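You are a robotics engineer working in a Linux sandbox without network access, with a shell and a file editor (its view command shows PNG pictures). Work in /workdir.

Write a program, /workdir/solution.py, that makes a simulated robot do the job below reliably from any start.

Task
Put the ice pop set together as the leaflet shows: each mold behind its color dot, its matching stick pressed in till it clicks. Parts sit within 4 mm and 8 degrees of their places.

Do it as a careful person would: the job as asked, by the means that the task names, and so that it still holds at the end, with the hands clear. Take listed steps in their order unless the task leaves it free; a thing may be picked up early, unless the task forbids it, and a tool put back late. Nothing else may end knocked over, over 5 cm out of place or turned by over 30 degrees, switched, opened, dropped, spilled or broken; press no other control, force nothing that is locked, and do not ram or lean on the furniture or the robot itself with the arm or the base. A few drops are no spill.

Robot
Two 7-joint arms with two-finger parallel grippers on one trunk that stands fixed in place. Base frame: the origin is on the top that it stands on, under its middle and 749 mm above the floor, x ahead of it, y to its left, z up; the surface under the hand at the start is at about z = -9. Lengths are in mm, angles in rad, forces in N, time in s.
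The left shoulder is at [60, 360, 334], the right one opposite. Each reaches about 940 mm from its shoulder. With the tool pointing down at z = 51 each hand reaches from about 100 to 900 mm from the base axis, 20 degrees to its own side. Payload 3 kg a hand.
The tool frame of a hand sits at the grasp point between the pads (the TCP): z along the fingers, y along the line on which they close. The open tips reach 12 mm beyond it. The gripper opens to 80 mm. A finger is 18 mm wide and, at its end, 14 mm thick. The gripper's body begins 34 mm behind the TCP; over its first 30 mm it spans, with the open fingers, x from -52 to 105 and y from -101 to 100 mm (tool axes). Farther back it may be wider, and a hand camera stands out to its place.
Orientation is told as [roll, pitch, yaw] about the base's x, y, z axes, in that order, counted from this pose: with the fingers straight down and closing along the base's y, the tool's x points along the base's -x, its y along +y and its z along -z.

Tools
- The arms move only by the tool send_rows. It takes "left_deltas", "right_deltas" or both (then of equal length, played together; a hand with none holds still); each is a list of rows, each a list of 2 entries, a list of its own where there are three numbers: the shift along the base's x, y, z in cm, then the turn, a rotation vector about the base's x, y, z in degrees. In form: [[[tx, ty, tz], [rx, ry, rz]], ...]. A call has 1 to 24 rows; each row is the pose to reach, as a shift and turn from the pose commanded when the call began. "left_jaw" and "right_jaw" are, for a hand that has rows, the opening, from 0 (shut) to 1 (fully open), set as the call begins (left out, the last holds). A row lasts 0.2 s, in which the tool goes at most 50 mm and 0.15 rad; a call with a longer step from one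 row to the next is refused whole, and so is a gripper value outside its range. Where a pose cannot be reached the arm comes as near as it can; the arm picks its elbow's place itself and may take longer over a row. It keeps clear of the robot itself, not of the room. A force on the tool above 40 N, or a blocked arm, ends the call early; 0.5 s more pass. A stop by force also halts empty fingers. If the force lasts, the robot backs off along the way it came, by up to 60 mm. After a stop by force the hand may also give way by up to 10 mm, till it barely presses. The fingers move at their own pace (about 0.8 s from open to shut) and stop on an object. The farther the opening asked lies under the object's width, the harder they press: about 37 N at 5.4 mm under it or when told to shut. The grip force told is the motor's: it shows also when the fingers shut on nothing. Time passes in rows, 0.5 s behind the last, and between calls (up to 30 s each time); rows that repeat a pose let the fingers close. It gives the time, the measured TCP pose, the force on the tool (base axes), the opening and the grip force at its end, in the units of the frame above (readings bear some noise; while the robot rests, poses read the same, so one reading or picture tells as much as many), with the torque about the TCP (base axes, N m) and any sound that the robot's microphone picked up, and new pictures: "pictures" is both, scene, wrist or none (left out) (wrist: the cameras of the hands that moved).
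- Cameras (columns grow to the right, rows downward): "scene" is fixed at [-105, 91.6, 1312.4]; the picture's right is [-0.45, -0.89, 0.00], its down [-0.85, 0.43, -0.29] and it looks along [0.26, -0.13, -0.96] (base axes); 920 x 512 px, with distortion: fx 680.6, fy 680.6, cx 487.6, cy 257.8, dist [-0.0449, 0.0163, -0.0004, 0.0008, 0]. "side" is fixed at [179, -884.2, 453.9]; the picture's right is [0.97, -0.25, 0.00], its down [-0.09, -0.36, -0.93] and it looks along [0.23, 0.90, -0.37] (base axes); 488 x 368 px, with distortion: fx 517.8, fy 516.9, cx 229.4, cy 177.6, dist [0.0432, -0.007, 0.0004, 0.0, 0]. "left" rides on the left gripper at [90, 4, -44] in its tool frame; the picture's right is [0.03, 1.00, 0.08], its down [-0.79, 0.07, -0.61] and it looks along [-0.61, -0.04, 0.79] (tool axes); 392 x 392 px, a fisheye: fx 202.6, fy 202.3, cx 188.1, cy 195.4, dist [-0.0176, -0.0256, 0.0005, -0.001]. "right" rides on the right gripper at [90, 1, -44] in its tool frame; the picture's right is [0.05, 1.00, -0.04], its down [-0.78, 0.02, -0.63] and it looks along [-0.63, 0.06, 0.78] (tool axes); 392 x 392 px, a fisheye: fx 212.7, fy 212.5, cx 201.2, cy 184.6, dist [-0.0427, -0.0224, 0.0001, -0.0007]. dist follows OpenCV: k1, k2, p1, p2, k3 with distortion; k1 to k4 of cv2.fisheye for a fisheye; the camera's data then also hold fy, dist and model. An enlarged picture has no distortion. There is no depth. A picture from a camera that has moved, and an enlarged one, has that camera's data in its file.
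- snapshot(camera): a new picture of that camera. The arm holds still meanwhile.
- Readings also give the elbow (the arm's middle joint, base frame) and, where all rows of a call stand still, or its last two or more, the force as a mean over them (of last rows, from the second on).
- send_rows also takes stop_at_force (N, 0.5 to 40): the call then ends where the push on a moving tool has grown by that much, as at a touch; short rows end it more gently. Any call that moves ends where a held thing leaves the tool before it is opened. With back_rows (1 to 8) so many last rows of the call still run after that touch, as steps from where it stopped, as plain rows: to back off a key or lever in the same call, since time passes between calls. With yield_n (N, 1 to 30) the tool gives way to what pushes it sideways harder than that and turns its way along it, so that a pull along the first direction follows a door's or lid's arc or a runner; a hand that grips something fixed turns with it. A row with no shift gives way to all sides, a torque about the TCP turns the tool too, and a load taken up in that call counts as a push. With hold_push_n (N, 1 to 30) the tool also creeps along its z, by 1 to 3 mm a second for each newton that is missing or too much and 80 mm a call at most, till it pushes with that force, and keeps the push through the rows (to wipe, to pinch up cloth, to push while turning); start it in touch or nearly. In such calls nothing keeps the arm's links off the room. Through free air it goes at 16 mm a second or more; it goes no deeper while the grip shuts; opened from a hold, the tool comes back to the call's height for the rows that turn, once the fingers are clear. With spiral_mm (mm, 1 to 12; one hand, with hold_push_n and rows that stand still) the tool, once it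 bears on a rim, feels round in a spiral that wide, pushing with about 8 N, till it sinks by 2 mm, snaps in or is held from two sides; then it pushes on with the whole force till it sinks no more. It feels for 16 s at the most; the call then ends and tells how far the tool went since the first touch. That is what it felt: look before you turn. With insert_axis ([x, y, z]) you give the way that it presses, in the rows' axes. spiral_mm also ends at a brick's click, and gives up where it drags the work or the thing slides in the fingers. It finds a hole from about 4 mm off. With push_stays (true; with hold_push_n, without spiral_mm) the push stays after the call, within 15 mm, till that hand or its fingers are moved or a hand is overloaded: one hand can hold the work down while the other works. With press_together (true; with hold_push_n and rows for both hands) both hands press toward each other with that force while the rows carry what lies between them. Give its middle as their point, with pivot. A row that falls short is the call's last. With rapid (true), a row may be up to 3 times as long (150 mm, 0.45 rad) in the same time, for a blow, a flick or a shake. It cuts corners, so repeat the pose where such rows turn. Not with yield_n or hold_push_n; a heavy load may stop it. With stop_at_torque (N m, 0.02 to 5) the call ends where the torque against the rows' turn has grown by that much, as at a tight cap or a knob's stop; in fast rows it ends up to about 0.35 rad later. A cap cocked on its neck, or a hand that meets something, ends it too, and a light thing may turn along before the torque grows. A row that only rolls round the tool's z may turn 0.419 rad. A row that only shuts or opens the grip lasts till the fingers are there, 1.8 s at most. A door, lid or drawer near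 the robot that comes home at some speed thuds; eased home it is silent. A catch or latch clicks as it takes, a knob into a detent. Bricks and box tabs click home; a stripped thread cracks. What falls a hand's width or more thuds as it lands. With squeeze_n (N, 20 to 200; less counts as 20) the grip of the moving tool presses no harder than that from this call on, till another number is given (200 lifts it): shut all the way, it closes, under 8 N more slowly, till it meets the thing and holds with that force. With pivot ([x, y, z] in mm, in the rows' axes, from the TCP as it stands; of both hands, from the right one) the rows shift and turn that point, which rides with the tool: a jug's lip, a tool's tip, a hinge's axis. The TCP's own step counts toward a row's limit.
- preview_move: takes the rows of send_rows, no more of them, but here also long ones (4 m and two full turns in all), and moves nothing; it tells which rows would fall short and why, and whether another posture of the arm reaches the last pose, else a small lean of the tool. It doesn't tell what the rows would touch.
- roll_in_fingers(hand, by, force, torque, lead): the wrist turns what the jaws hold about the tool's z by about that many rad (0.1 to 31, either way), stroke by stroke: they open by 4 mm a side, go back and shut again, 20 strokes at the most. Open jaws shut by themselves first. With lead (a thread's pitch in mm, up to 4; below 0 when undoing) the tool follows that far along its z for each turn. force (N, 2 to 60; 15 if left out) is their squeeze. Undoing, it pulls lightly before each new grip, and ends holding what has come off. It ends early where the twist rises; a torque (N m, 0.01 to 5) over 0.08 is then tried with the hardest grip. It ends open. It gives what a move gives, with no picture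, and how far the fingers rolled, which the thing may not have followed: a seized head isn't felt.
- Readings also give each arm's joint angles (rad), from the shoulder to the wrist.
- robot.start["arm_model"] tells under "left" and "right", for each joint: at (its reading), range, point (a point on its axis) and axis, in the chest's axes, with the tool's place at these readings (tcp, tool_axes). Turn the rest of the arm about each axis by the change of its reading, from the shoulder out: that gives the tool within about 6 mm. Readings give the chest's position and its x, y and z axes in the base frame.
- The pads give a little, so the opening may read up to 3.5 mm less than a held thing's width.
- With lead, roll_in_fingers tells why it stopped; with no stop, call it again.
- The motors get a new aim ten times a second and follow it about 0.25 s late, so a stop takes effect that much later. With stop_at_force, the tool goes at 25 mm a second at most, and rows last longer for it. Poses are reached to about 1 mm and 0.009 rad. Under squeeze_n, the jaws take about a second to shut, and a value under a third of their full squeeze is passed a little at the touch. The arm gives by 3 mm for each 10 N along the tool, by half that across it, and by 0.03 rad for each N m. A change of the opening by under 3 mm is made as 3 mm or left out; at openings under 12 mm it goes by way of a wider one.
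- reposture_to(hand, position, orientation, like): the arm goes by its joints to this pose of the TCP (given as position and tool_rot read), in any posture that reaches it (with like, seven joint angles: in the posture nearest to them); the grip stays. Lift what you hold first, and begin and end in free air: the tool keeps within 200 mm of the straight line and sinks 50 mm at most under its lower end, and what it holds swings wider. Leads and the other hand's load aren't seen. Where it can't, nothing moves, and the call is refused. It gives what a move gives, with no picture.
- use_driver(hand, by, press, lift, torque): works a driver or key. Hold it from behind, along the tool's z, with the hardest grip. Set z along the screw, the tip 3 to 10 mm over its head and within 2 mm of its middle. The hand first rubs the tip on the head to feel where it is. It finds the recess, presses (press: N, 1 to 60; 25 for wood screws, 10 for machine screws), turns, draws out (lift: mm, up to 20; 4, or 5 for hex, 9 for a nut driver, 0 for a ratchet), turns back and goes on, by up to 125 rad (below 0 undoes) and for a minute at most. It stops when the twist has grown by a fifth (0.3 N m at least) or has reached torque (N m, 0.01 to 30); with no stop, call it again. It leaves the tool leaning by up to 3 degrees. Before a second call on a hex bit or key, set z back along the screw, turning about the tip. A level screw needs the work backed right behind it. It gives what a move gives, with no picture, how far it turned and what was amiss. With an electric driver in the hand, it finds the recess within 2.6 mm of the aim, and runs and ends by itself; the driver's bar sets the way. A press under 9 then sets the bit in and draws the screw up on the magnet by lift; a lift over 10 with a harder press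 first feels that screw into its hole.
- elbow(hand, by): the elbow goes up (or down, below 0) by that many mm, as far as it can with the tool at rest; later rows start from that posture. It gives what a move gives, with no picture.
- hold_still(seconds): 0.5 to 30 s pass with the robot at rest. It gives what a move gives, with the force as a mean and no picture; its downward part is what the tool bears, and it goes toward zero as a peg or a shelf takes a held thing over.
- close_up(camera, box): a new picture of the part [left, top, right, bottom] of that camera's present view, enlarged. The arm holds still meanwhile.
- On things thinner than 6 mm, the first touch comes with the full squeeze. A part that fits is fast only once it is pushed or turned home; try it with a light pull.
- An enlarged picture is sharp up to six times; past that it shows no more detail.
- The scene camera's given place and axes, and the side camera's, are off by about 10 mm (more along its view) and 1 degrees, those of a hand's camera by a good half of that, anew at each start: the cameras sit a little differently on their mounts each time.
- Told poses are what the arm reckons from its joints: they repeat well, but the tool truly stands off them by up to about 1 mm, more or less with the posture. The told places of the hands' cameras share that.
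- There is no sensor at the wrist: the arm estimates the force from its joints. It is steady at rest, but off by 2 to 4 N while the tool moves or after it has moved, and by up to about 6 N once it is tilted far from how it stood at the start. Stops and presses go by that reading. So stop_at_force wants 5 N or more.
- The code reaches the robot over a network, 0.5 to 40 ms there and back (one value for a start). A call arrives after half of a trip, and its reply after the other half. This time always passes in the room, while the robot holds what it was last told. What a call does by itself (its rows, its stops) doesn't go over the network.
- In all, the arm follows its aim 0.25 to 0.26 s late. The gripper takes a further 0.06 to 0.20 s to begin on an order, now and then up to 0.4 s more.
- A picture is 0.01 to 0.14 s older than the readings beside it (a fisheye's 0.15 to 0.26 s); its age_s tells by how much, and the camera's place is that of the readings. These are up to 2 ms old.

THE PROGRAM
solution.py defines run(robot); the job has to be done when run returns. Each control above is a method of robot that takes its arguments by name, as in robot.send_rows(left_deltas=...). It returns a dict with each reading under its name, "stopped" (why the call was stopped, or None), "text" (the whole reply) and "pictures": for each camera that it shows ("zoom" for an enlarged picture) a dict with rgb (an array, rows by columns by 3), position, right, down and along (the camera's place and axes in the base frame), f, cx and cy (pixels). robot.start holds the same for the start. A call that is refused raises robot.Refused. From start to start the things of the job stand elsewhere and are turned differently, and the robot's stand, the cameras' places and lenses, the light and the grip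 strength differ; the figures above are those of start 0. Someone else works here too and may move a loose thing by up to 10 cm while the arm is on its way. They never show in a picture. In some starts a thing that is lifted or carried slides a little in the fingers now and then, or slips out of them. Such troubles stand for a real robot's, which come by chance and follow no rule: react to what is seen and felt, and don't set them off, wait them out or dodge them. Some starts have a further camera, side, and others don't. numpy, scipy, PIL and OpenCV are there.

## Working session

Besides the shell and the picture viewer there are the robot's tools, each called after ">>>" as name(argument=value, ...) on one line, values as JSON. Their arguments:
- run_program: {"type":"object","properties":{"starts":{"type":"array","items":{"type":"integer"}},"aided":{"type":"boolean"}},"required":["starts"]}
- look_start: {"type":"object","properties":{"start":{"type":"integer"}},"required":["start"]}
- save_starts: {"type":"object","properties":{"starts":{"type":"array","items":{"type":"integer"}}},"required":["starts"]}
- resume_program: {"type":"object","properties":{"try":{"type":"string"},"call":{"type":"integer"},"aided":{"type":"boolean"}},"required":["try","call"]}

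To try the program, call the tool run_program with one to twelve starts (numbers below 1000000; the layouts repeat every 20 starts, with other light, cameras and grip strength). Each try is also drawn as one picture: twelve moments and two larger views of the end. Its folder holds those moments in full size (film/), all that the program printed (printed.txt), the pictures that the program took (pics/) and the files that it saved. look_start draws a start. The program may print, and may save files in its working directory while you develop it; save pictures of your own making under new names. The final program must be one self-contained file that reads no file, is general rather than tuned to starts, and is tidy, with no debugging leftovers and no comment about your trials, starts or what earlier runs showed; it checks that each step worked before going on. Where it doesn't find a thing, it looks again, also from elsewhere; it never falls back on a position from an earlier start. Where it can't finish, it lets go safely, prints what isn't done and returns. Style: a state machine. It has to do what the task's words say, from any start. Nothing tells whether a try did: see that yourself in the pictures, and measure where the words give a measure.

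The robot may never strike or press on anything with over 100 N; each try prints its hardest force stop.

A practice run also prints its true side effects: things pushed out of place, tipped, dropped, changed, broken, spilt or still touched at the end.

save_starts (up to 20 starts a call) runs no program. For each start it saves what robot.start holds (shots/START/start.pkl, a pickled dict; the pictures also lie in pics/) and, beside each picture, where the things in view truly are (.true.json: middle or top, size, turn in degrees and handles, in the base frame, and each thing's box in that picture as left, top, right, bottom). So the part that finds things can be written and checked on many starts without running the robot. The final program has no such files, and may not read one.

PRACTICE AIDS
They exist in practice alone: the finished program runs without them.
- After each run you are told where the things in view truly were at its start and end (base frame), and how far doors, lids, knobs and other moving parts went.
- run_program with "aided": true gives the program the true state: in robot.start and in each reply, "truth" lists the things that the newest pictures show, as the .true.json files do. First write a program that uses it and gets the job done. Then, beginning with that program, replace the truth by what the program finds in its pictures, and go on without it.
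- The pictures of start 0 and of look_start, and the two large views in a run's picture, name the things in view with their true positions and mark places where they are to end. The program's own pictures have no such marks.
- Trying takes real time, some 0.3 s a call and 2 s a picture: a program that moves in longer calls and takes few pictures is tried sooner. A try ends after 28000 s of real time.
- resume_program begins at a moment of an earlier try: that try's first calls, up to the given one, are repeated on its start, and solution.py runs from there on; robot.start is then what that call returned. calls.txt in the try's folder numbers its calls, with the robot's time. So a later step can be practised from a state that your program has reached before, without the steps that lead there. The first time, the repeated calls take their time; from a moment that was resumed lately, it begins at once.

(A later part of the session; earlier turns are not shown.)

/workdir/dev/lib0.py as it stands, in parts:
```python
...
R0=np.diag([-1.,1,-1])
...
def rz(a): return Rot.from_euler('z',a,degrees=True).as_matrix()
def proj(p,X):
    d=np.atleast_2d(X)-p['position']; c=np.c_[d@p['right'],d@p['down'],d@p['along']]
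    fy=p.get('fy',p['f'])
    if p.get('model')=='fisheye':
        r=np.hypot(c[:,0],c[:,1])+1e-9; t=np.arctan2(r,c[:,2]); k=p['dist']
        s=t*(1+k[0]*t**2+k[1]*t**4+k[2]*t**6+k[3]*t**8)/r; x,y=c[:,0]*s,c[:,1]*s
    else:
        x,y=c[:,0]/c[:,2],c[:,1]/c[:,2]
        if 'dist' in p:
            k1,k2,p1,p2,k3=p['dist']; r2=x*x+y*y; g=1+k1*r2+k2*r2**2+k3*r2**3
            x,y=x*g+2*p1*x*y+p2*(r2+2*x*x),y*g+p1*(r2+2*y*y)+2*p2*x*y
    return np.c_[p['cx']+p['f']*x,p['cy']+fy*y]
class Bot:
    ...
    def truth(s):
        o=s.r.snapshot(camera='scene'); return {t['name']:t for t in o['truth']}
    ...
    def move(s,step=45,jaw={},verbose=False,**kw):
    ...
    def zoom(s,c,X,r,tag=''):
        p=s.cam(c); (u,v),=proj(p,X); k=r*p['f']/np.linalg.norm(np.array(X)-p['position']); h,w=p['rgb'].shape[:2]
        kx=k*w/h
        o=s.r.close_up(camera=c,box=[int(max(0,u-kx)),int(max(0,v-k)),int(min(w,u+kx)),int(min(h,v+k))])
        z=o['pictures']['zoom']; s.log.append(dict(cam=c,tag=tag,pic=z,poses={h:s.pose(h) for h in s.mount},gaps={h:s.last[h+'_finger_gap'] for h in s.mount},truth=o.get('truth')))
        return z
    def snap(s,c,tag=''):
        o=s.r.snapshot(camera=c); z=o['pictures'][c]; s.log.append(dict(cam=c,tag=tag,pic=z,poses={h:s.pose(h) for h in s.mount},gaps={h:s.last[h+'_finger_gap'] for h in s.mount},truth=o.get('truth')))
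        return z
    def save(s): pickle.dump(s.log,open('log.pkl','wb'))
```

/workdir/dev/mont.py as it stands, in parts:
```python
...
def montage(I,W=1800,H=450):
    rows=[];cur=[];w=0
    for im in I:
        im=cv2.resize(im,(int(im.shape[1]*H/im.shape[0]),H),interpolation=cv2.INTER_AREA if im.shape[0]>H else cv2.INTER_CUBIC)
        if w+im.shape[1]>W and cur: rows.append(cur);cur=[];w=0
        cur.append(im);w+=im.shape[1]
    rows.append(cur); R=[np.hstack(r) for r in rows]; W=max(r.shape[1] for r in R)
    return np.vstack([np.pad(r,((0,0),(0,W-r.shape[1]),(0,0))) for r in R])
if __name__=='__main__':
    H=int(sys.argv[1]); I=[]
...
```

View /workdir/dev/v.jpg

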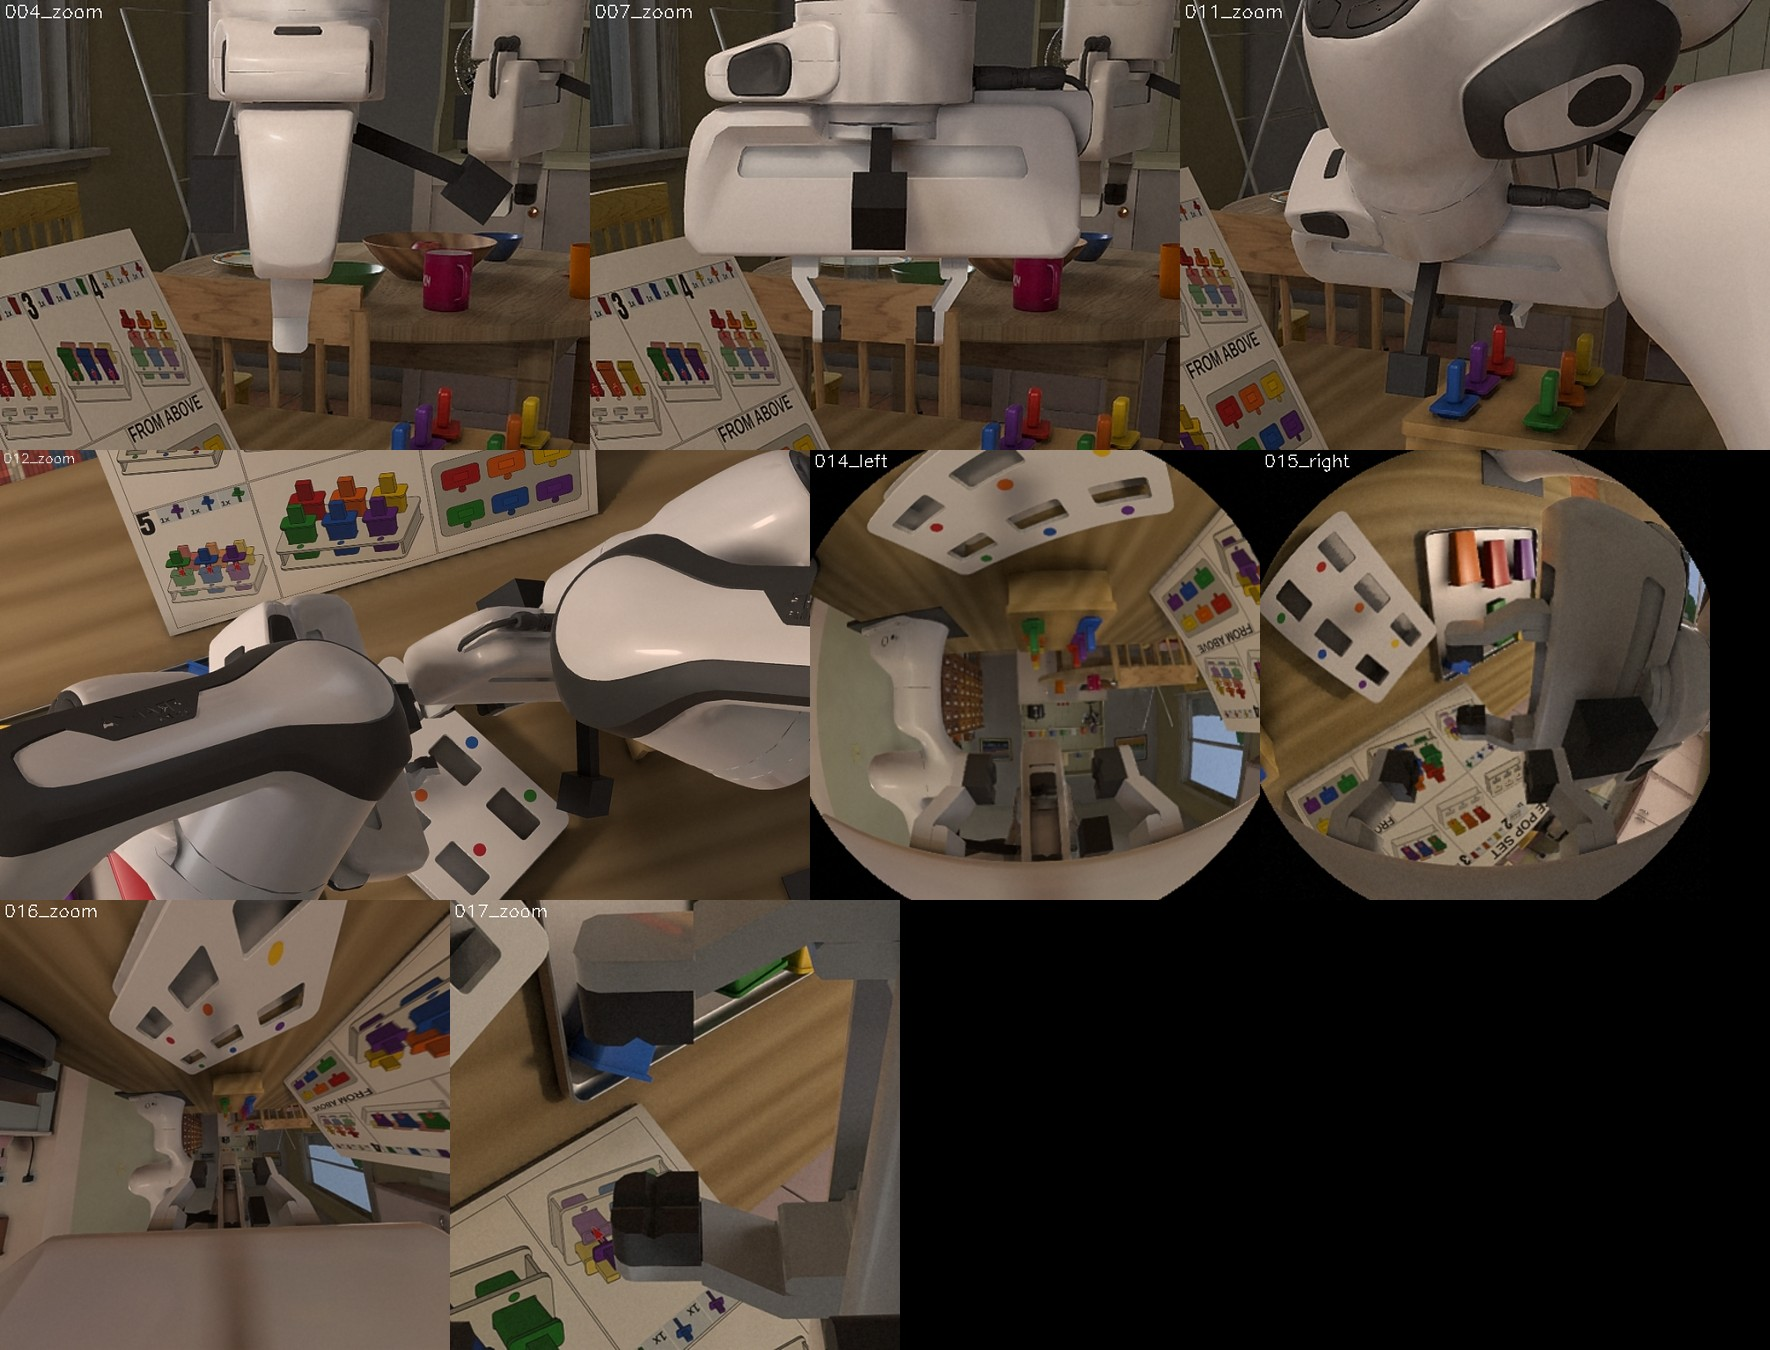

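```bash
cd /workdir; cat dev/lib0.py - > solution.py <<'E'
def aim(b,h,X,dist,az,el):
    "camera at dist from X, seen from azimuth az / elevation el, looking at X"
    a,e=np.radians([az,el]); v=np.array([np.cos(a)*np.cos(e),np.sin(a)*np.cos(e),np.sin(e)])
    R=rz(az-180)@Rot.from_euler('y',max(el-72,0),degrees=True).as_matrix()@R0
    return np.array(X)+v*dist-R@b.mount[h][0],R
def run(robot):
    b=Bot(robot)
    PL=([330,560,330],R0); PR=([330,-560,330],R0)
    b.move(left=PL,right=PR)
    T=b.truth(); S=np.array(T['ice pop stand']['centre'])+[0,0,25]; B=np.array(T['bamboo drying board']['centre'])+[0,0,45]
    M=np.mean([t['centre'] for n,t in T.items() if 'pop mold' in n],0)
    b.snap('scene','survey')
    for c in ('scene','side'):
        b.zoom(c,S,135,'stand'); b.zoom(c,M,160,'tray'); b.zoom(c,B,130,'board')
    for az,el,d in [(180,85,260),(110,60,260),(250,60,260),(180,60,230)]:
        b.move(left=aim(b,'left',S,d,az,el)); b.zoom('left',S,115,'stand'); b.snap('left','stand')
    for col in ('red','green'):
        X=T[col+' ice pop mold']['centre']
        for az,el,d in [(180,85,180),(110,60,180),(250,60,180)]:
            b.move(left=aim(b,'left',X,d,az,el)); b.zoom('left',X,62,col+' mold')
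    b.move(left=PL)
    for az,el,d in [(180,85,260),(110,60,260),(250,60,260),(180,60,230)]:
        b.move(right=aim(b,'right',S,d,az,el)); b.zoom('right',S,115,'stand'); b.snap('right','stand')
    for col in ('red','green'):
        X=np.array(T[col+' ice pop stick']['centre'])+[0,0,25]
        for az,el,d in [(180,85,170),(110,55,170),(250,55,170)]:
            b.move(right=aim(b,'right',X,d,az,el)); b.zoom('right',X,42,col+' stick')
    b.save()
E
```

```text
(no output)
```

>>> run_program(starts=[6,15], aided=true)

```text
start 6: the program ran to its end; ended at 70 s after 59 calls; force stops 0; side effects: none; picture: runs/005_start6/film.png
truly, at the start (base frame, mm): ice pop stand middle [320.0, 14.0, 22.0], turned 29.0 degrees; red ice pop mold middle [311.0, 273.0, 14.0], turned 91.0 degrees; orange ice pop mold middle [293.0, 202.0, 14.0], turned 90.0 degrees; yellow ice pop mold middle [445.0, 359.0, 14.0], turned 74.0 degrees; green ice pop mold middle [427.0, 281.0, 14.0], turned 97.0 degrees; blue ice pop mold middle [449.0, 190.0, 14.0], turned 53.0 degrees; purple ice pop mold middle [310.0, 355.0, 14.0], turned 91.0 degrees; red ice pop stick middle [412.0, -352.0, 61.0], turned -76.0 degrees; orange ice pop stick middle [328.0, -283.0, 61.0], turned 105.0 degrees; yellow ice pop stick middle [329.0, -353.0, 61.0], turned 91.0 degrees; green ice pop stick middle [327.0, -212.0, 61.0], turned -88.0 degrees; blue ice pop stick middle [410.0, -212.0, 61.0], turned 91.0 degrees; purple ice pop stick middle [411.0, -282.0, 61.0], turned 91.0 degrees; bamboo drying board middle [369.0, -282.0, 30.0], turned -89.0 degrees; leaflet middle [630.0, -12.0, 130.0], turned -90.0 degrees; mold tray middle [372.0, 274.0, 5.0], turned -89.0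 degrees
truly, at the end (base frame, mm): ice pop stand middle [320.0, 14.0, 22.0], turned 29.0 degrees; red ice pop mold middle [311.0, 273.0, 14.0], turned 91.0 degrees; orange ice pop mold middle [293.0, 202.0, 14.0], turned 90.0 degrees; yellow ice pop mold middle [445.0, 359.0, 14.0], turned 74.0 degrees; green ice pop mold middle [427.0, 281.0, 14.0], turned 97.0 degrees; blue ice pop mold middle [449.0, 190.0, 14.0], turned 53.0 degrees; purple ice pop mold middle [310.0, 355.0, 14.0], turned 91.0 degrees; red ice pop stick middle [412.0, -352.0, 61.0], turned -76.0 degrees; orange ice pop stick middle [328.0, -283.0, 61.0], turned 105.0 degrees; yellow ice pop stick middle [329.0, -353.0, 61.0], turned 91.0 degrees; green ice pop stick middle [327.0, -212.0, 61.0], turned -88.0 degrees; blue ice pop stick middle [410.0, -212.0, 61.0], turned 91.0 degrees; purple ice pop stick middle [411.0, -282.0, 61.0], turned 91.0 degrees; bamboo drying board middle [369.0, -282.0, 30.0], turned -89.0 degrees; leaflet middle [630.0, -12.0, 130.0], turned -90.0 degrees; mold tray middle [372.0, 274.0, 5.0], turned -89.0 degrees
 q [ 0.48 -0.34  0.42  2.69  0.2   0.78 -0.5 ] gap 80.0 F [-0.2, 0.3, -0.2]
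13.8 left err [ 0.76 -0.1   0.23] [0.31 0.19 0.3 ] q [ 0.09 -0.21  0.93  2.49  0.23  0.79  2.06] gap 80.0 F [0.2, 1.0, -0.1]
16.1 left err [ 0.2   0.11 -0.69] [-0.17  0.11  0.  ] q [ 0.32 -0.25  0.68  2.66  0.25  0.69  0.79] gap 80.0 F [0.0, 0.0, 0.6]
18.2 left err [-0.72  0.11  0.45] [-0.11  0.24  0.03] q [ 0.03 -0.17  0.23  2.82  0.15  0.71  0.13] gap 80.0 F [0.2, -0.1, -0.9]
20.9 left err [0.66 0.05 0.12] [-0.11 -0.04 -0.13] q [-0.61 -0.89  1.33  3.03  1.25  0.92 -1.7 ] gap 80.0 F [0.6, 1.5, -0.6]
25.0 left err [-0.22  0.41 -0.38] [-0.06 -0.16  0.3 ] q [-0.62 -1.31  1.49  3.03  1.46  1.32  0.71] gap 80.0 F [0.4, 0.8, -0.6]
25.9 left err [-158.72  -12.89   -4.95] [ 7.22 -9.9  61.23] q [-0.78 -1.27  1.49  2.95  1.43  1.33  0.49] gap 80.0 F [-1.2, 1.0, -0.4]
30.2 left err [-0.04 -0.55  0.22] [ 0.04  0.56 -0.3 ] q [-1.19 -0.73  1.57  2.7   1.12  0.84 -1.79] gap 80.0 F [-1.7, 0.4, -1.6]
34.3 left err [0.08 0.61 0.02] [0.31 0.19 0.42] q [-1.15 -1.06  1.57  2.7   1.33  1.11  0.58] gap 80.0 F [0.2, 0.8, -0.9]
37.4 left err [ 0.6 -1.2  0.3] [ 0.23  0.11 -0.17] q [-1.38 -0.86  0.66  2.67  0.51  1.25 -1.09] gap 80.0 F [-0.1, -0.4, 0.0]
40.5 right err [-0.54  0.53  0.8 ] [-0.22  0.01  0.17] q [0.29 0.01 0.54 2.28 0.18 1.02 0.71] gap 80.0 F [-1.4, 0.9, -0.3]
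43.3 right err [ 0.62 -0.68 -0.77] [ 0.06 -0.16 -0.19] q [-0.3  -0.21  1.34  2.42  0.29  0.78  2.05] gap 80.0 F [-1.4, -0.3, 0.0]
48.2 right err [-0.66  0.62 -0.47] [0.1  0.27 0.19] q [ 0.27 -0.3   0.67  2.63  0.27  0.77 -0.5 ] gap 80.0 F [1.0, 0.6, -0.4]
50.5 right err [0.19 0.03 0.31] [-0.29  0.12 -0.4 ] q [ 0.03 -0.2   1.01  2.58  0.27  0.7   0.83] gap 80.0 F [-0.4, 0.7, 0.3]
53.8 right err [-0.09  0.23  0.26] [ 0.28 -0.17  0.11] q [-0.32 -0.07  0.33  2.51  0.04  0.92 -0.02] gap 80.0 F [-0.5, 0.1, -0.8]
56.1 right err [-0.3  -0.25 -0.16] [-0.11 -0.04 -0.3 ] q [-0.39 -0.37  0.51  2.88  0.31  0.61  1.06] gap 80.0 F [0.9, 0.4, -0.7]
61.1 right err [-0.17 -0.41 -0.26] [-0.19 -0.18  0.53] q [-0.01 -0.31  0.    2.87 -0.    0.58 -1.24] gap 80.0 F [-1.1, 0.9, -1.9]
63.4 right err [0.21 0.13 0.46] [-0.17 -0.22 -0.19] q [-0.03 -0.25  0.43  2.69  0.23  0.9   0.22] gap 80.0 F [0.6, 0.3, -0.3]
65.8 right err [0.   0.15 0.24] [ 0.31 -0.19  0.04] q [-0.   -0.57  0.69  2.98  0.57  0.7   1.37] gap 80.0 F [-0.2, -0.6, -0.6]
70.0 right err [-0.07  0.09  0.04] [-0.02 -0.23  0.19] q [ 0.37 -0.5   0.14  3.02  0.12  0.62 -0.83] gap 80.0 F [-0.4, 0.0, -0.3]

start 15: the program ran to its end; ended at 69 s after 59 calls; force stops 0; side effects: none; picture: runs/005_start15/film.png
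truly, at the start (base frame, mm): ice pop stand middle [278.0, -99.0, 18.0], turned 151.0 degrees; red ice pop mold middle [285.0, 210.0, 10.0], turned 87.0 degrees; orange ice pop mold middle [300.0, 113.0, 10.0], turned 173.0 degrees; yellow ice pop mold middle [420.0, 98.0, 10.0], turned -92.0 degrees; green ice pop mold middle [433.0, 188.0, 10.0], turned -92.0 degrees; blue ice pop mold middle [427.0, 282.0, 10.0], turned 1.0 degrees; purple ice pop mold middle [290.0, 294.0, 10.0], turned 87.0 degrees; red ice pop stick middle [352.0, -340.0, 54.0], turned 81.0 degrees; orange ice pop stick middle [277.0, -328.0, 54.0], turned 77.0 degrees; yellow ice pop stick middle [287.0, -263.0, 54.0], turned 81.0 degrees; green ice pop stick middle [362.0, -275.0, 54.0], turned 80.0 degrees; blue ice pop stick middle [266.0, -392.0, 54.0], turned 81.0 degrees; purple ice pop stick middle [342.0, -404.0, 54.0], turned 81.0 degrees; bamboo drying board middle [314.0, -334.0, 25.0], turned -99.0 degrees; leaflet middle [602.0, -75.0, 127.0], turned -93.0 degrees; mold tray middle [348.0, 206.0, 2.0], turned -93.0 degrees
truly, at the end (base frame, mm): ice pop stand middle [278.0, -99.0, 18.0], turned 151.0 degrees; red ice pop mold middle [285.0, 210.0, 10.0], turned 87.0 degrees; orange ice pop mold middle [300.0, 113.0, 10.0], turned 173.0 degrees; yellow ice pop mold middle [420.0, 98.0, 10.0], turned -92.0 degrees; green ice pop mold middle [433.0, 188.0, 10.0], turned -92.0 degrees; blue ice pop mold middle [427.0, 282.0, 10.0], turned 1.0 degrees; purple ice pop mold middle [290.0, 294.0, 10.0], turned 87.0 degrees; red ice pop stick middle [352.0, -340.0, 54.0], turned 81.0 degrees; orange ice pop stick middle [277.0, -328.0, 54.0], turned 77.0 degrees; yellow ice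 pop stick middle [287.0, -263.0, 54.0], turned 81.0 degrees; green ice pop stick middle [362.0, -275.0, 54.0], turned 80.0 degrees; blue ice pop stick middle [266.0, -392.0, 54.0], turned 81.0 degrees; purple ice pop stick middle [342.0, -404.0, 54.0], turned 81.0 degrees; bamboo drying board middle [314.0, -334.0, 25.0], turned -99.0 degrees; leaflet middle [602.0, -75.0, 127.0], turned -93.0 degrees
0.04] q [ 0.55 -0.11  0.56  2.48  0.09  0.76 -0.18] gap 80.0 F [2.7, 1.8, -1.0]
16.9 left err [-0.13 -0.03 -0.68] [-0.03  0.25 -0.21] q [-0.57 -0.83  1.62  2.16  0.94  1.16  1.78] gap 80.0 F [1.6, 3.4, 0.7]
19.2 left err [-0.31  0.19  0.3 ] [-0.23 -0.    0.17] q [-0.46 -0.57  1.62  2.36  0.76  0.9   0.65] gap 80.0 F [1.5, 2.5, -1.8]
21.4 left err [-0.51 -0.01  0.54] [0.   0.06 0.  ] q [-0.62 -0.33  1.16  2.81  0.6   0.78 -0.01] gap 80.0 F [1.4, 3.4, 0.4]
23.8 left err [ 0.27 -0.46 -0.8 ] [-0.08  0.22 -0.02] q [-0.33 -0.69  1.26  3.03  1.14  0.74 -1.39] gap 80.0 F [1.8, 1.3, 0.4]
27.9 left err [0.29 0.38 0.6 ] [-0.01  0.13  0.3 ] q [-0.36 -1.    1.41  3.03  1.34  1.02  1.  ] gap 80.0 F [-0.9, 3.3, -0.3]
30.2 left err [ 0.09  0.19 -0.46] [ 0.17  0.12 -0.33] q [-1.51 -0.72  1.85  2.3   0.87  1.1  -0.28] gap 80.0 F [0.1, 3.1, 0.9]
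32.5 left err [-0.63 -0.56  0.6 ] [-0.42 -0.03 -0.19] q [-1.19 -0.36  1.73  2.65  0.74  0.56 -1.34] gap 80.0 F [3.1, 1.4, 0.5]
36.7 left err [-0.01 -0.32 -0.4 ] [-0.11  0.04  0.42] q [-1.06 -0.84  1.66  2.61  1.21  0.92  0.86] gap 80.0 F [2.1, 2.2, -0.4]
40.1 left err [ 1.3 -0.2  0.3] [ 0.23  0.11 -0.11] q [-1.14 -0.75  0.46  2.69  0.33  1.17 -0.93] gap 80.0 F [1.1, 0.4, 0.6]
42.9 right err [-0.18 -0.1  -0.11] [-0.33  0.01 -0.15] q [ 0.17 -0.34  0.53  2.6   0.36  1.05  0.46] gap 80.0 F [0.8, 0.4, -0.6]
45.3 right err [ 0.85 -0.55  0.03] [ 0.3  -0.5  -0.13] q [ 0.11 -0.62  0.92  2.76  0.63  0.89  1.73] gap 80.0 F [1.1, -0.8, 0.2]
49.4 right err [-0.44  0.07  0.03] [ 0.12 -0.17  0.47] q [ 0.6  -0.67  0.28  2.97  0.23  0.83 -0.57] gap 80.0 F [0.3, -0.4, -0.2]
51.7 right err [ 0.3   0.5  -0.29] [-0.4   0.   -0.23] q [ 0.4  -0.55  0.64  2.91  0.47  0.76  0.61] gap 80.0 F [1.0, -0.2, -0.8]
53.6 right err [-0.43 -0.7   0.34] [0.39 0.12 0.08] q [-0.09 -0.22  0.14  2.69  0.06  0.9   0.  ] gap 80.0 F [1.1, 1.3, 0.8]
55.9 right err [-0.06  0.19 -0.06] [-0.05 -0.02 -0.13] q [-0.26 -0.57  0.5   3.04  0.42  0.66  1.04] gap 80.0 F [1.6, 0.3, 0.2]
60.1 right err [ 0.25  0.13 -0.06] [-0.06 -0.16  0.19] q [-0.44 -0.61  0.64  3.03  0.56  0.7  -1.56] gap 80.0 F [1.8, 0.4, -0.8]
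62.4 right err [0.57 0.6  1.04] [-0.11  0.18 -0.2 ] q [-0.92 -0.39  1.16  2.61  0.47  0.99 -0.15] gap 80.0 F [1.1, 0.5, 0.9]
64.7 right err [-0.66 -0.31 -0.76] [-0.17 -0.37 -0.01] q [-0.65 -0.85  1.17  2.91  1.    0.95  0.84] gap 80.0 F [1.9, -0.4, 0.8]
68.8 right err [-0.65  0.43  0.04] [-0.45 -0.08  0.42] q [-0.34 -0.57  0.75  2.97  0.59  0.7  -1.38] gap 80.0 F [1.3, 0.8, 0.8]
```

```bash
cd /workdir; cat > dev/showlog.py <<'E'
import sys,pickle,cv2,numpy as np
sys.path.insert(0,'/workdir/dev'); from mont import montage
L=pickle.load(open(sys.argv[1]+'/log.pkl','rb')); H=int(sys.argv[2])
idx=eval(sys.argv[3]) if len(sys.argv)>3 else range(len(L))
I=[]
for i in idx:
    im=L[i]['pic']['rgb'][:,:,::-1].copy(); cv2.putText(im,f"{i} {L[i]['cam']} {L[i]['tag']}",(3,14),0,0.5,(255,255,255),1); I.append(im)
cv2.imwrite('/workdir/dev/v.jpg',montage(I,H=H),[1,90])
E
python3 dev/showlog.py runs/005_start6 392 "[7,8,9,11,15,16,17,19,31,32,33,35]"
```

```text
Traceback (most recent call last):
  File "/workdir/dev/showlog.py", line 7, in <module>
    im=L[i]['pic']['rgb'][:,:,::-1].copy(); cv2.putText(im,f"{i} {L[i]['cam']} {L[i]['tag']}",(3,14),0,0.5,(255,255,255),1); I.append(im)
       ~^^^
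IndexError: list index out of range
```

View /workdir/dev/v.jpg

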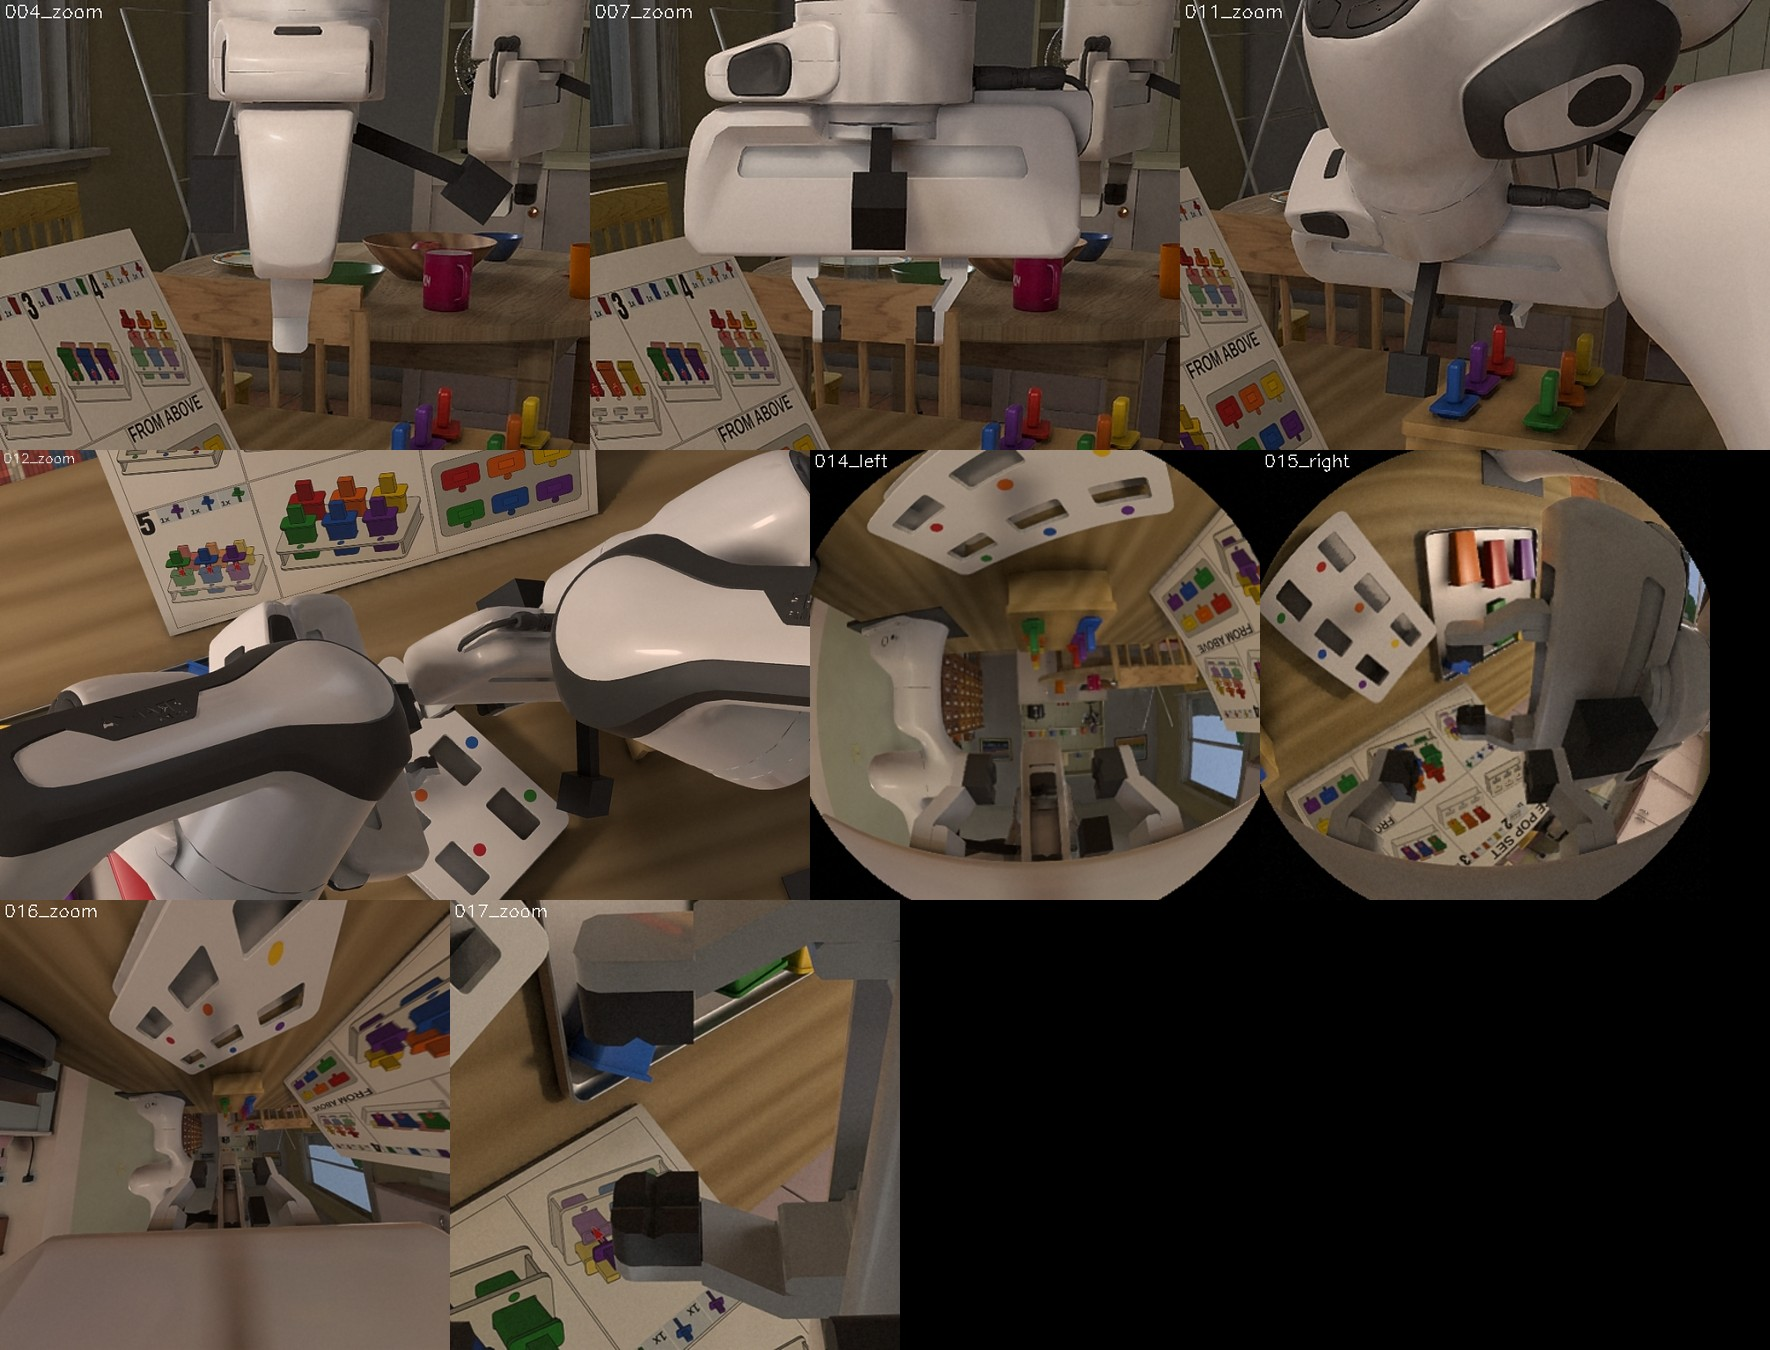

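```bash
cd /workdir; rm dev/v.jpg; python3 dev/showlog.py runs/005_start6 392 "[7,8,9,11,15,16,17,19,29,30,31,33]"
```

```text
(no output)
```

View /workdir/dev/v.jpg

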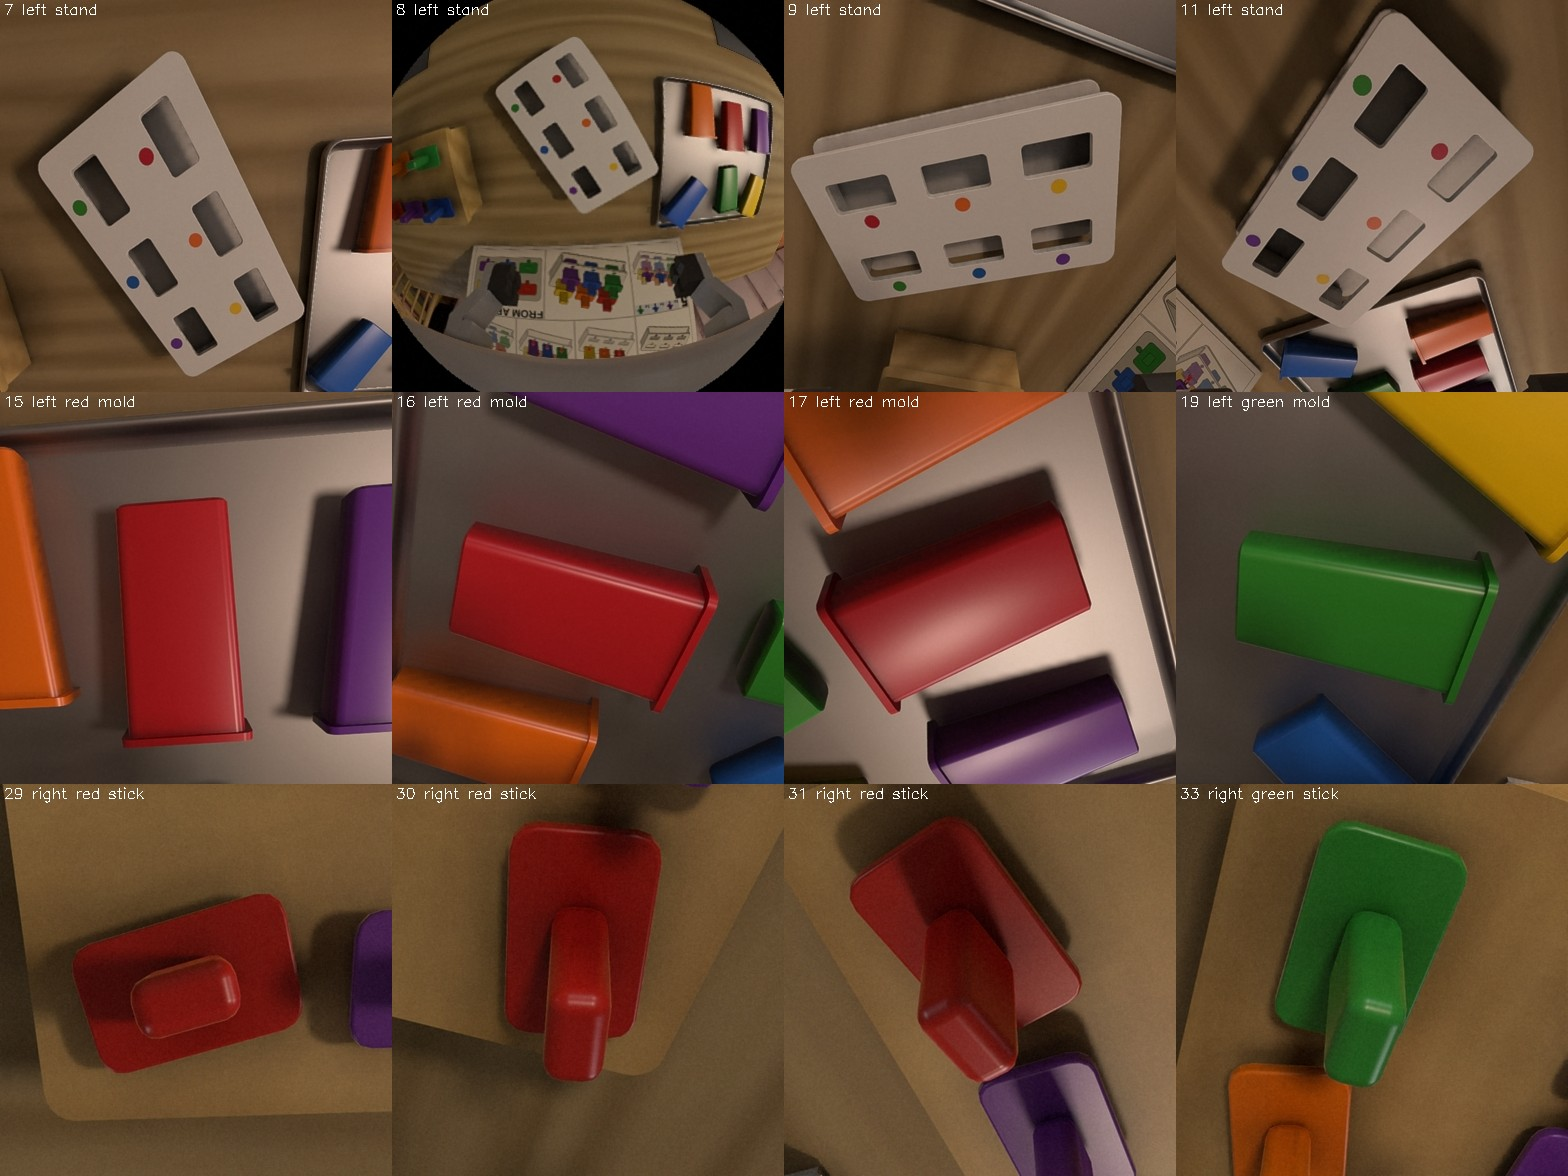

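```bash
cd /workdir; cat > dev/ba0.py <<'E'
import sys; sys.path.insert(0,'dev')
from lib0 import *
from scipy.optimize import least_squares
def corr(p,x):
    q=dict(p); A=np.c_[p['right'],p['down'],p['along']]
    q['position']=p['position']+A@x[:3]; q['right'],q['down'],q['along']=(A@Rot.from_rotvec(x[3:6]).as_matrix()).T
    if len(x)>6: q['f']=p['f']*(1+x[6]); q['fy']=p.get('fy',p['f'])*(1+x[6])
    return q
def blobs(im):
    f=cv2.GaussianBlur(im,(0,0),0.8).astype(float); sat=(f.max(2)-f.min(2))/(f.max(2)+1)
    out=[]
    for th in (0.35,0.42,0.5):
      n,lab,st,c=cv2.connectedComponentsWithStats((sat>th).astype('u1'))
      out+=[c[i] for i in range(1,n) if 25<st[i,4]<700 and st[i,4]>0.6*st[i,2]*st[i,3]]
    return np.array(out)
def solve(run,useF=False):
    L=pickle.load(open(run+'/log.pkl','rb')); T={t['name']:t for t in L[0]['truth']}; t=T['ice pop stand']; s=t['size'][0]/213
    C=np.array([*t['centre'][:2],t['foot_top_z'][1]]); R=rz(t['yaw'])
    D0=np.array([[x,y,0] for y in(6,-50) for x in(-66,0,66)])*s@R.T+C
    obs=[]
    for e in L:
        if e['tag']!='stand' or 'dist' in e['pic'] or e['cam']=='side': continue
        B=blobs(e['pic']['rgb']); P=proj(e['pic'],D0)
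        best=min(((np.minimum(np.linalg.norm((P+b-p)[:,None]-B,axis=2).min(1),15).sum(),tuple(b-p)) for b in B for p in P))
        d=np.linalg.norm((P+best[1])[:,None]-B,axis=2); ok=d.min(1)<10
        obs.append((e,np.array([B[np.linalg.norm(B-B[j],axis=1)<2].mean(0) for j in d.argmin(1)]),ok))
    names=['scene','left','right']
    def res(x):
        D=x[:18].reshape(6,3); X=x[18:].reshape(3,7)
        r=[((proj(corr(e['pic'],X[names.index(e['cam'])]),D)-uv)[ok]).ravel()/0.4 for e,uv,ok in obs]
        return np.concatenate(r+[(X/np.array([5,5,5,.01,.01,.01,.01 if useF else 1e-6])).ravel()])
    o=least_squares(res,np.r_[D0.ravel(),np.zeros(21)],x_scale='jac'); x=o.x; X=x[18:].reshape(3,7); D=x[:18].reshape(6,3)
    return L,T,s,C,R,obs,names,X,D,o
if __name__=='__main__':
  ims=[]
  for run in sys.argv[1:]:
   for useF in (True,False):
    L,T,s,C,R,obs,names,X,D,o=solve(run,useF)
    sd=np.sqrt(np.diag(np.linalg.inv(o.jac.T@o.jac)))
    print(run,useF,'cost',o.cost,'rms',[round(float(np.sqrt(((proj(corr(e['pic'],X[names.index(e['cam'])]),D)-uv)[ok]**2).mean())),2) for e,uv,ok in obs])
    print(np.c_[X[:,:3],np.degrees(X[:,3:6]),X[:,6]*100]); print('sd',sd[:3],sd[25:28]); print(((D-C)@R/s).T)
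   e=obs[0][0]; g=np.mgrid[-70:70:0.2,-115:115:0.2]; Dl=(D-C)@R
   Pw=np.c_[g[1].ravel()*s,-g[0].ravel()*s,np.full(g[0].size,Dl[:,2].mean())]@R.T+C
   uv=proj(corr(e['pic'],X[0]),Pw).astype('f4').reshape(*g[0].shape,2); im=cv2.remap(e['pic']['rgb'],uv[...,0],uv[...,1],cv2.INTER_CUBIC)
   gray=im.min(2); lvl=np.median(gray[340:360,200:900]); cs,_=cv2.findContours((gray>lvl*0.8).astype('u1'),cv2.RETR_LIST,cv2.CHAIN_APPROX_NONE)
   for c in cs:
       if cv2.contourArea(c)>1000: (cx,cy),(w,h),a=cv2.minAreaRect(c); print(np.array([cx*.2-115,70-cy*.2,max(w,h)*.2,min(w,h)*.2,(a+45)%90-45]))
E
python3 dev/ba0.py runs/005_start6 runs/005_start15
```

```text
runs/005_start6 True cost 502.1979076704664 rms [0.12, 1.55, 1.17, 1.11, 0.87, 2.4, 1.52, 1.27, 1.13]
[[ 0.41 -5.52  5.25  1.15  0.06 -0.83  2.15]
 [-3.09 -7.66  7.62 -0.42  2.23  0.56  1.1 ]
 [ 5.   -7.4  12.09 -0.62 -0.95 -0.06  2.1 ]]
sd [0.36 0.28 1.38] [0.82 1.32 2.56]
[[-66.34  -0.98  63.49 -66.23  -0.78  64.76]
 [  9.84  10.36   9.96 -51.36 -50.89 -50.64]
 [-10.44  -9.01  -7.42 -10.59  -9.71  -9.03]]
runs/005_start6 False cost 509.91917938907284 rms [0.18, 1.58, 1.18, 1.13, 0.88, 2.42, 1.56, 1.29, 1.15]
[[ 0.32 -6.05  8.8   1.22  0.06 -0.8   0.  ]
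 [-2.99 -5.15  4.1  -0.43  2.22  0.56  0.  ]
 [ 4.6  -4.8  10.88 -0.61 -0.87 -0.07  0.  ]]
sd [0.28 0.26 1.05] [0.82 1.12 1.65]
[[-67.16  -0.98  64.42 -67.08  -0.77  65.81]
 [  9.93  10.48  10.08 -52.   -51.61 -51.42]
 [ -7.22  -5.78  -4.14  -7.16  -6.43  -5.85]]
[ -0.7 -51.6  11.2  11.    0. ]
[-67.32 -51.69  11.38  11.38  -9.46]
[ 66.   -51.5   11.17  11.17 -45.  ]
[-67.3 -30.8  45.   23.6   0. ]
[ 65.8 -30.5  44.8  23.4   0. ]
[ -0.8 -30.6  44.8  23.6   0. ]
[-0.9 11.  11.4 11.2  0. ]
[-67.5  10.9  11.4  11.4   0. ]
[65.74 11.11 11.43 11.32 33.69]
[-0.9 31.9 45.  23.4  0. ]
[65.7 32.1 45.  23.4  0. ]
[ -0.8    2.41 211.65 129.67  -0.14]
runs/005_start15 True cost 65.99729717231324 rms [0.24, 0.35, 0.74, 0.32, 0.49, 0.25, 0.77, 0.41, 0.3]
[[ 0.88  5.46 -2.13 -0.58  0.1  -0.95 -0.86]
 [ 1.68 -1.44  0.96 -0.11 -0.24 -0.42 -0.6 ]
 [-3.    2.23  0.74 -0.23  0.9   0.1   0.2 ]]
sd [0.34 0.29 1.42] [0.87 1.16 2.71]
[[-68.52  -1.03  67.   -68.44  -0.88  67.03]
 [ 12.23  12.16  11.96 -51.35 -51.34 -51.46]
 [ -0.18  -1.08  -1.85  -0.1   -0.51  -1.21]]
runs/005_start15 False cost 67.07748529552077 rms [0.25, 0.35, 0.75, 0.33, 0.51, 0.24, 0.78, 0.41, 0.3]
[[ 0.8   5.99 -4.28 -0.57  0.12 -0.96 -0.  ]
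 [ 1.64 -2.08  1.77 -0.11 -0.22 -0.43 -0.  ]
 [-2.83  1.3   3.41 -0.23  0.87  0.09  0.  ]]
sd [0.28 0.23 1.01] [0.85 1.01 1.7 ]
[[-68.19  -1.03  66.67 -68.09  -0.88  66.69]
 [ 12.16  12.1   11.92 -51.1  -51.07 -51.19]
 [ -1.45  -2.32  -3.1   -1.38  -1.77  -2.45]]
[ 66.7  -51.4   11.46  11.46 -45.  ]
[ -0.81 -51.18  11.44  11.39 -35.54]
[-68.26 -51.01  11.65  11.48 -33.69]
[ 66.9 -30.4  45.4  24.    0. ]
[ -0.6 -30.2  45.6  24.    0. ]
[-68.1 -30.   45.4  24.    0. ]
[66.78 12.09 11.8  11.66 30.96]
[-0.78 12.35 11.67 11.64  9.46]
[-68.25  12.45  11.6   11.46 -45.  ]
[66.9 33.1 45.4 23.8  0. ]
[-0.6 33.2 45.6 24.   0. ]
[-68.   33.5  45.6  23.8   0. ]
[  3.5   1.7 222.6 128.6   0. ]
```

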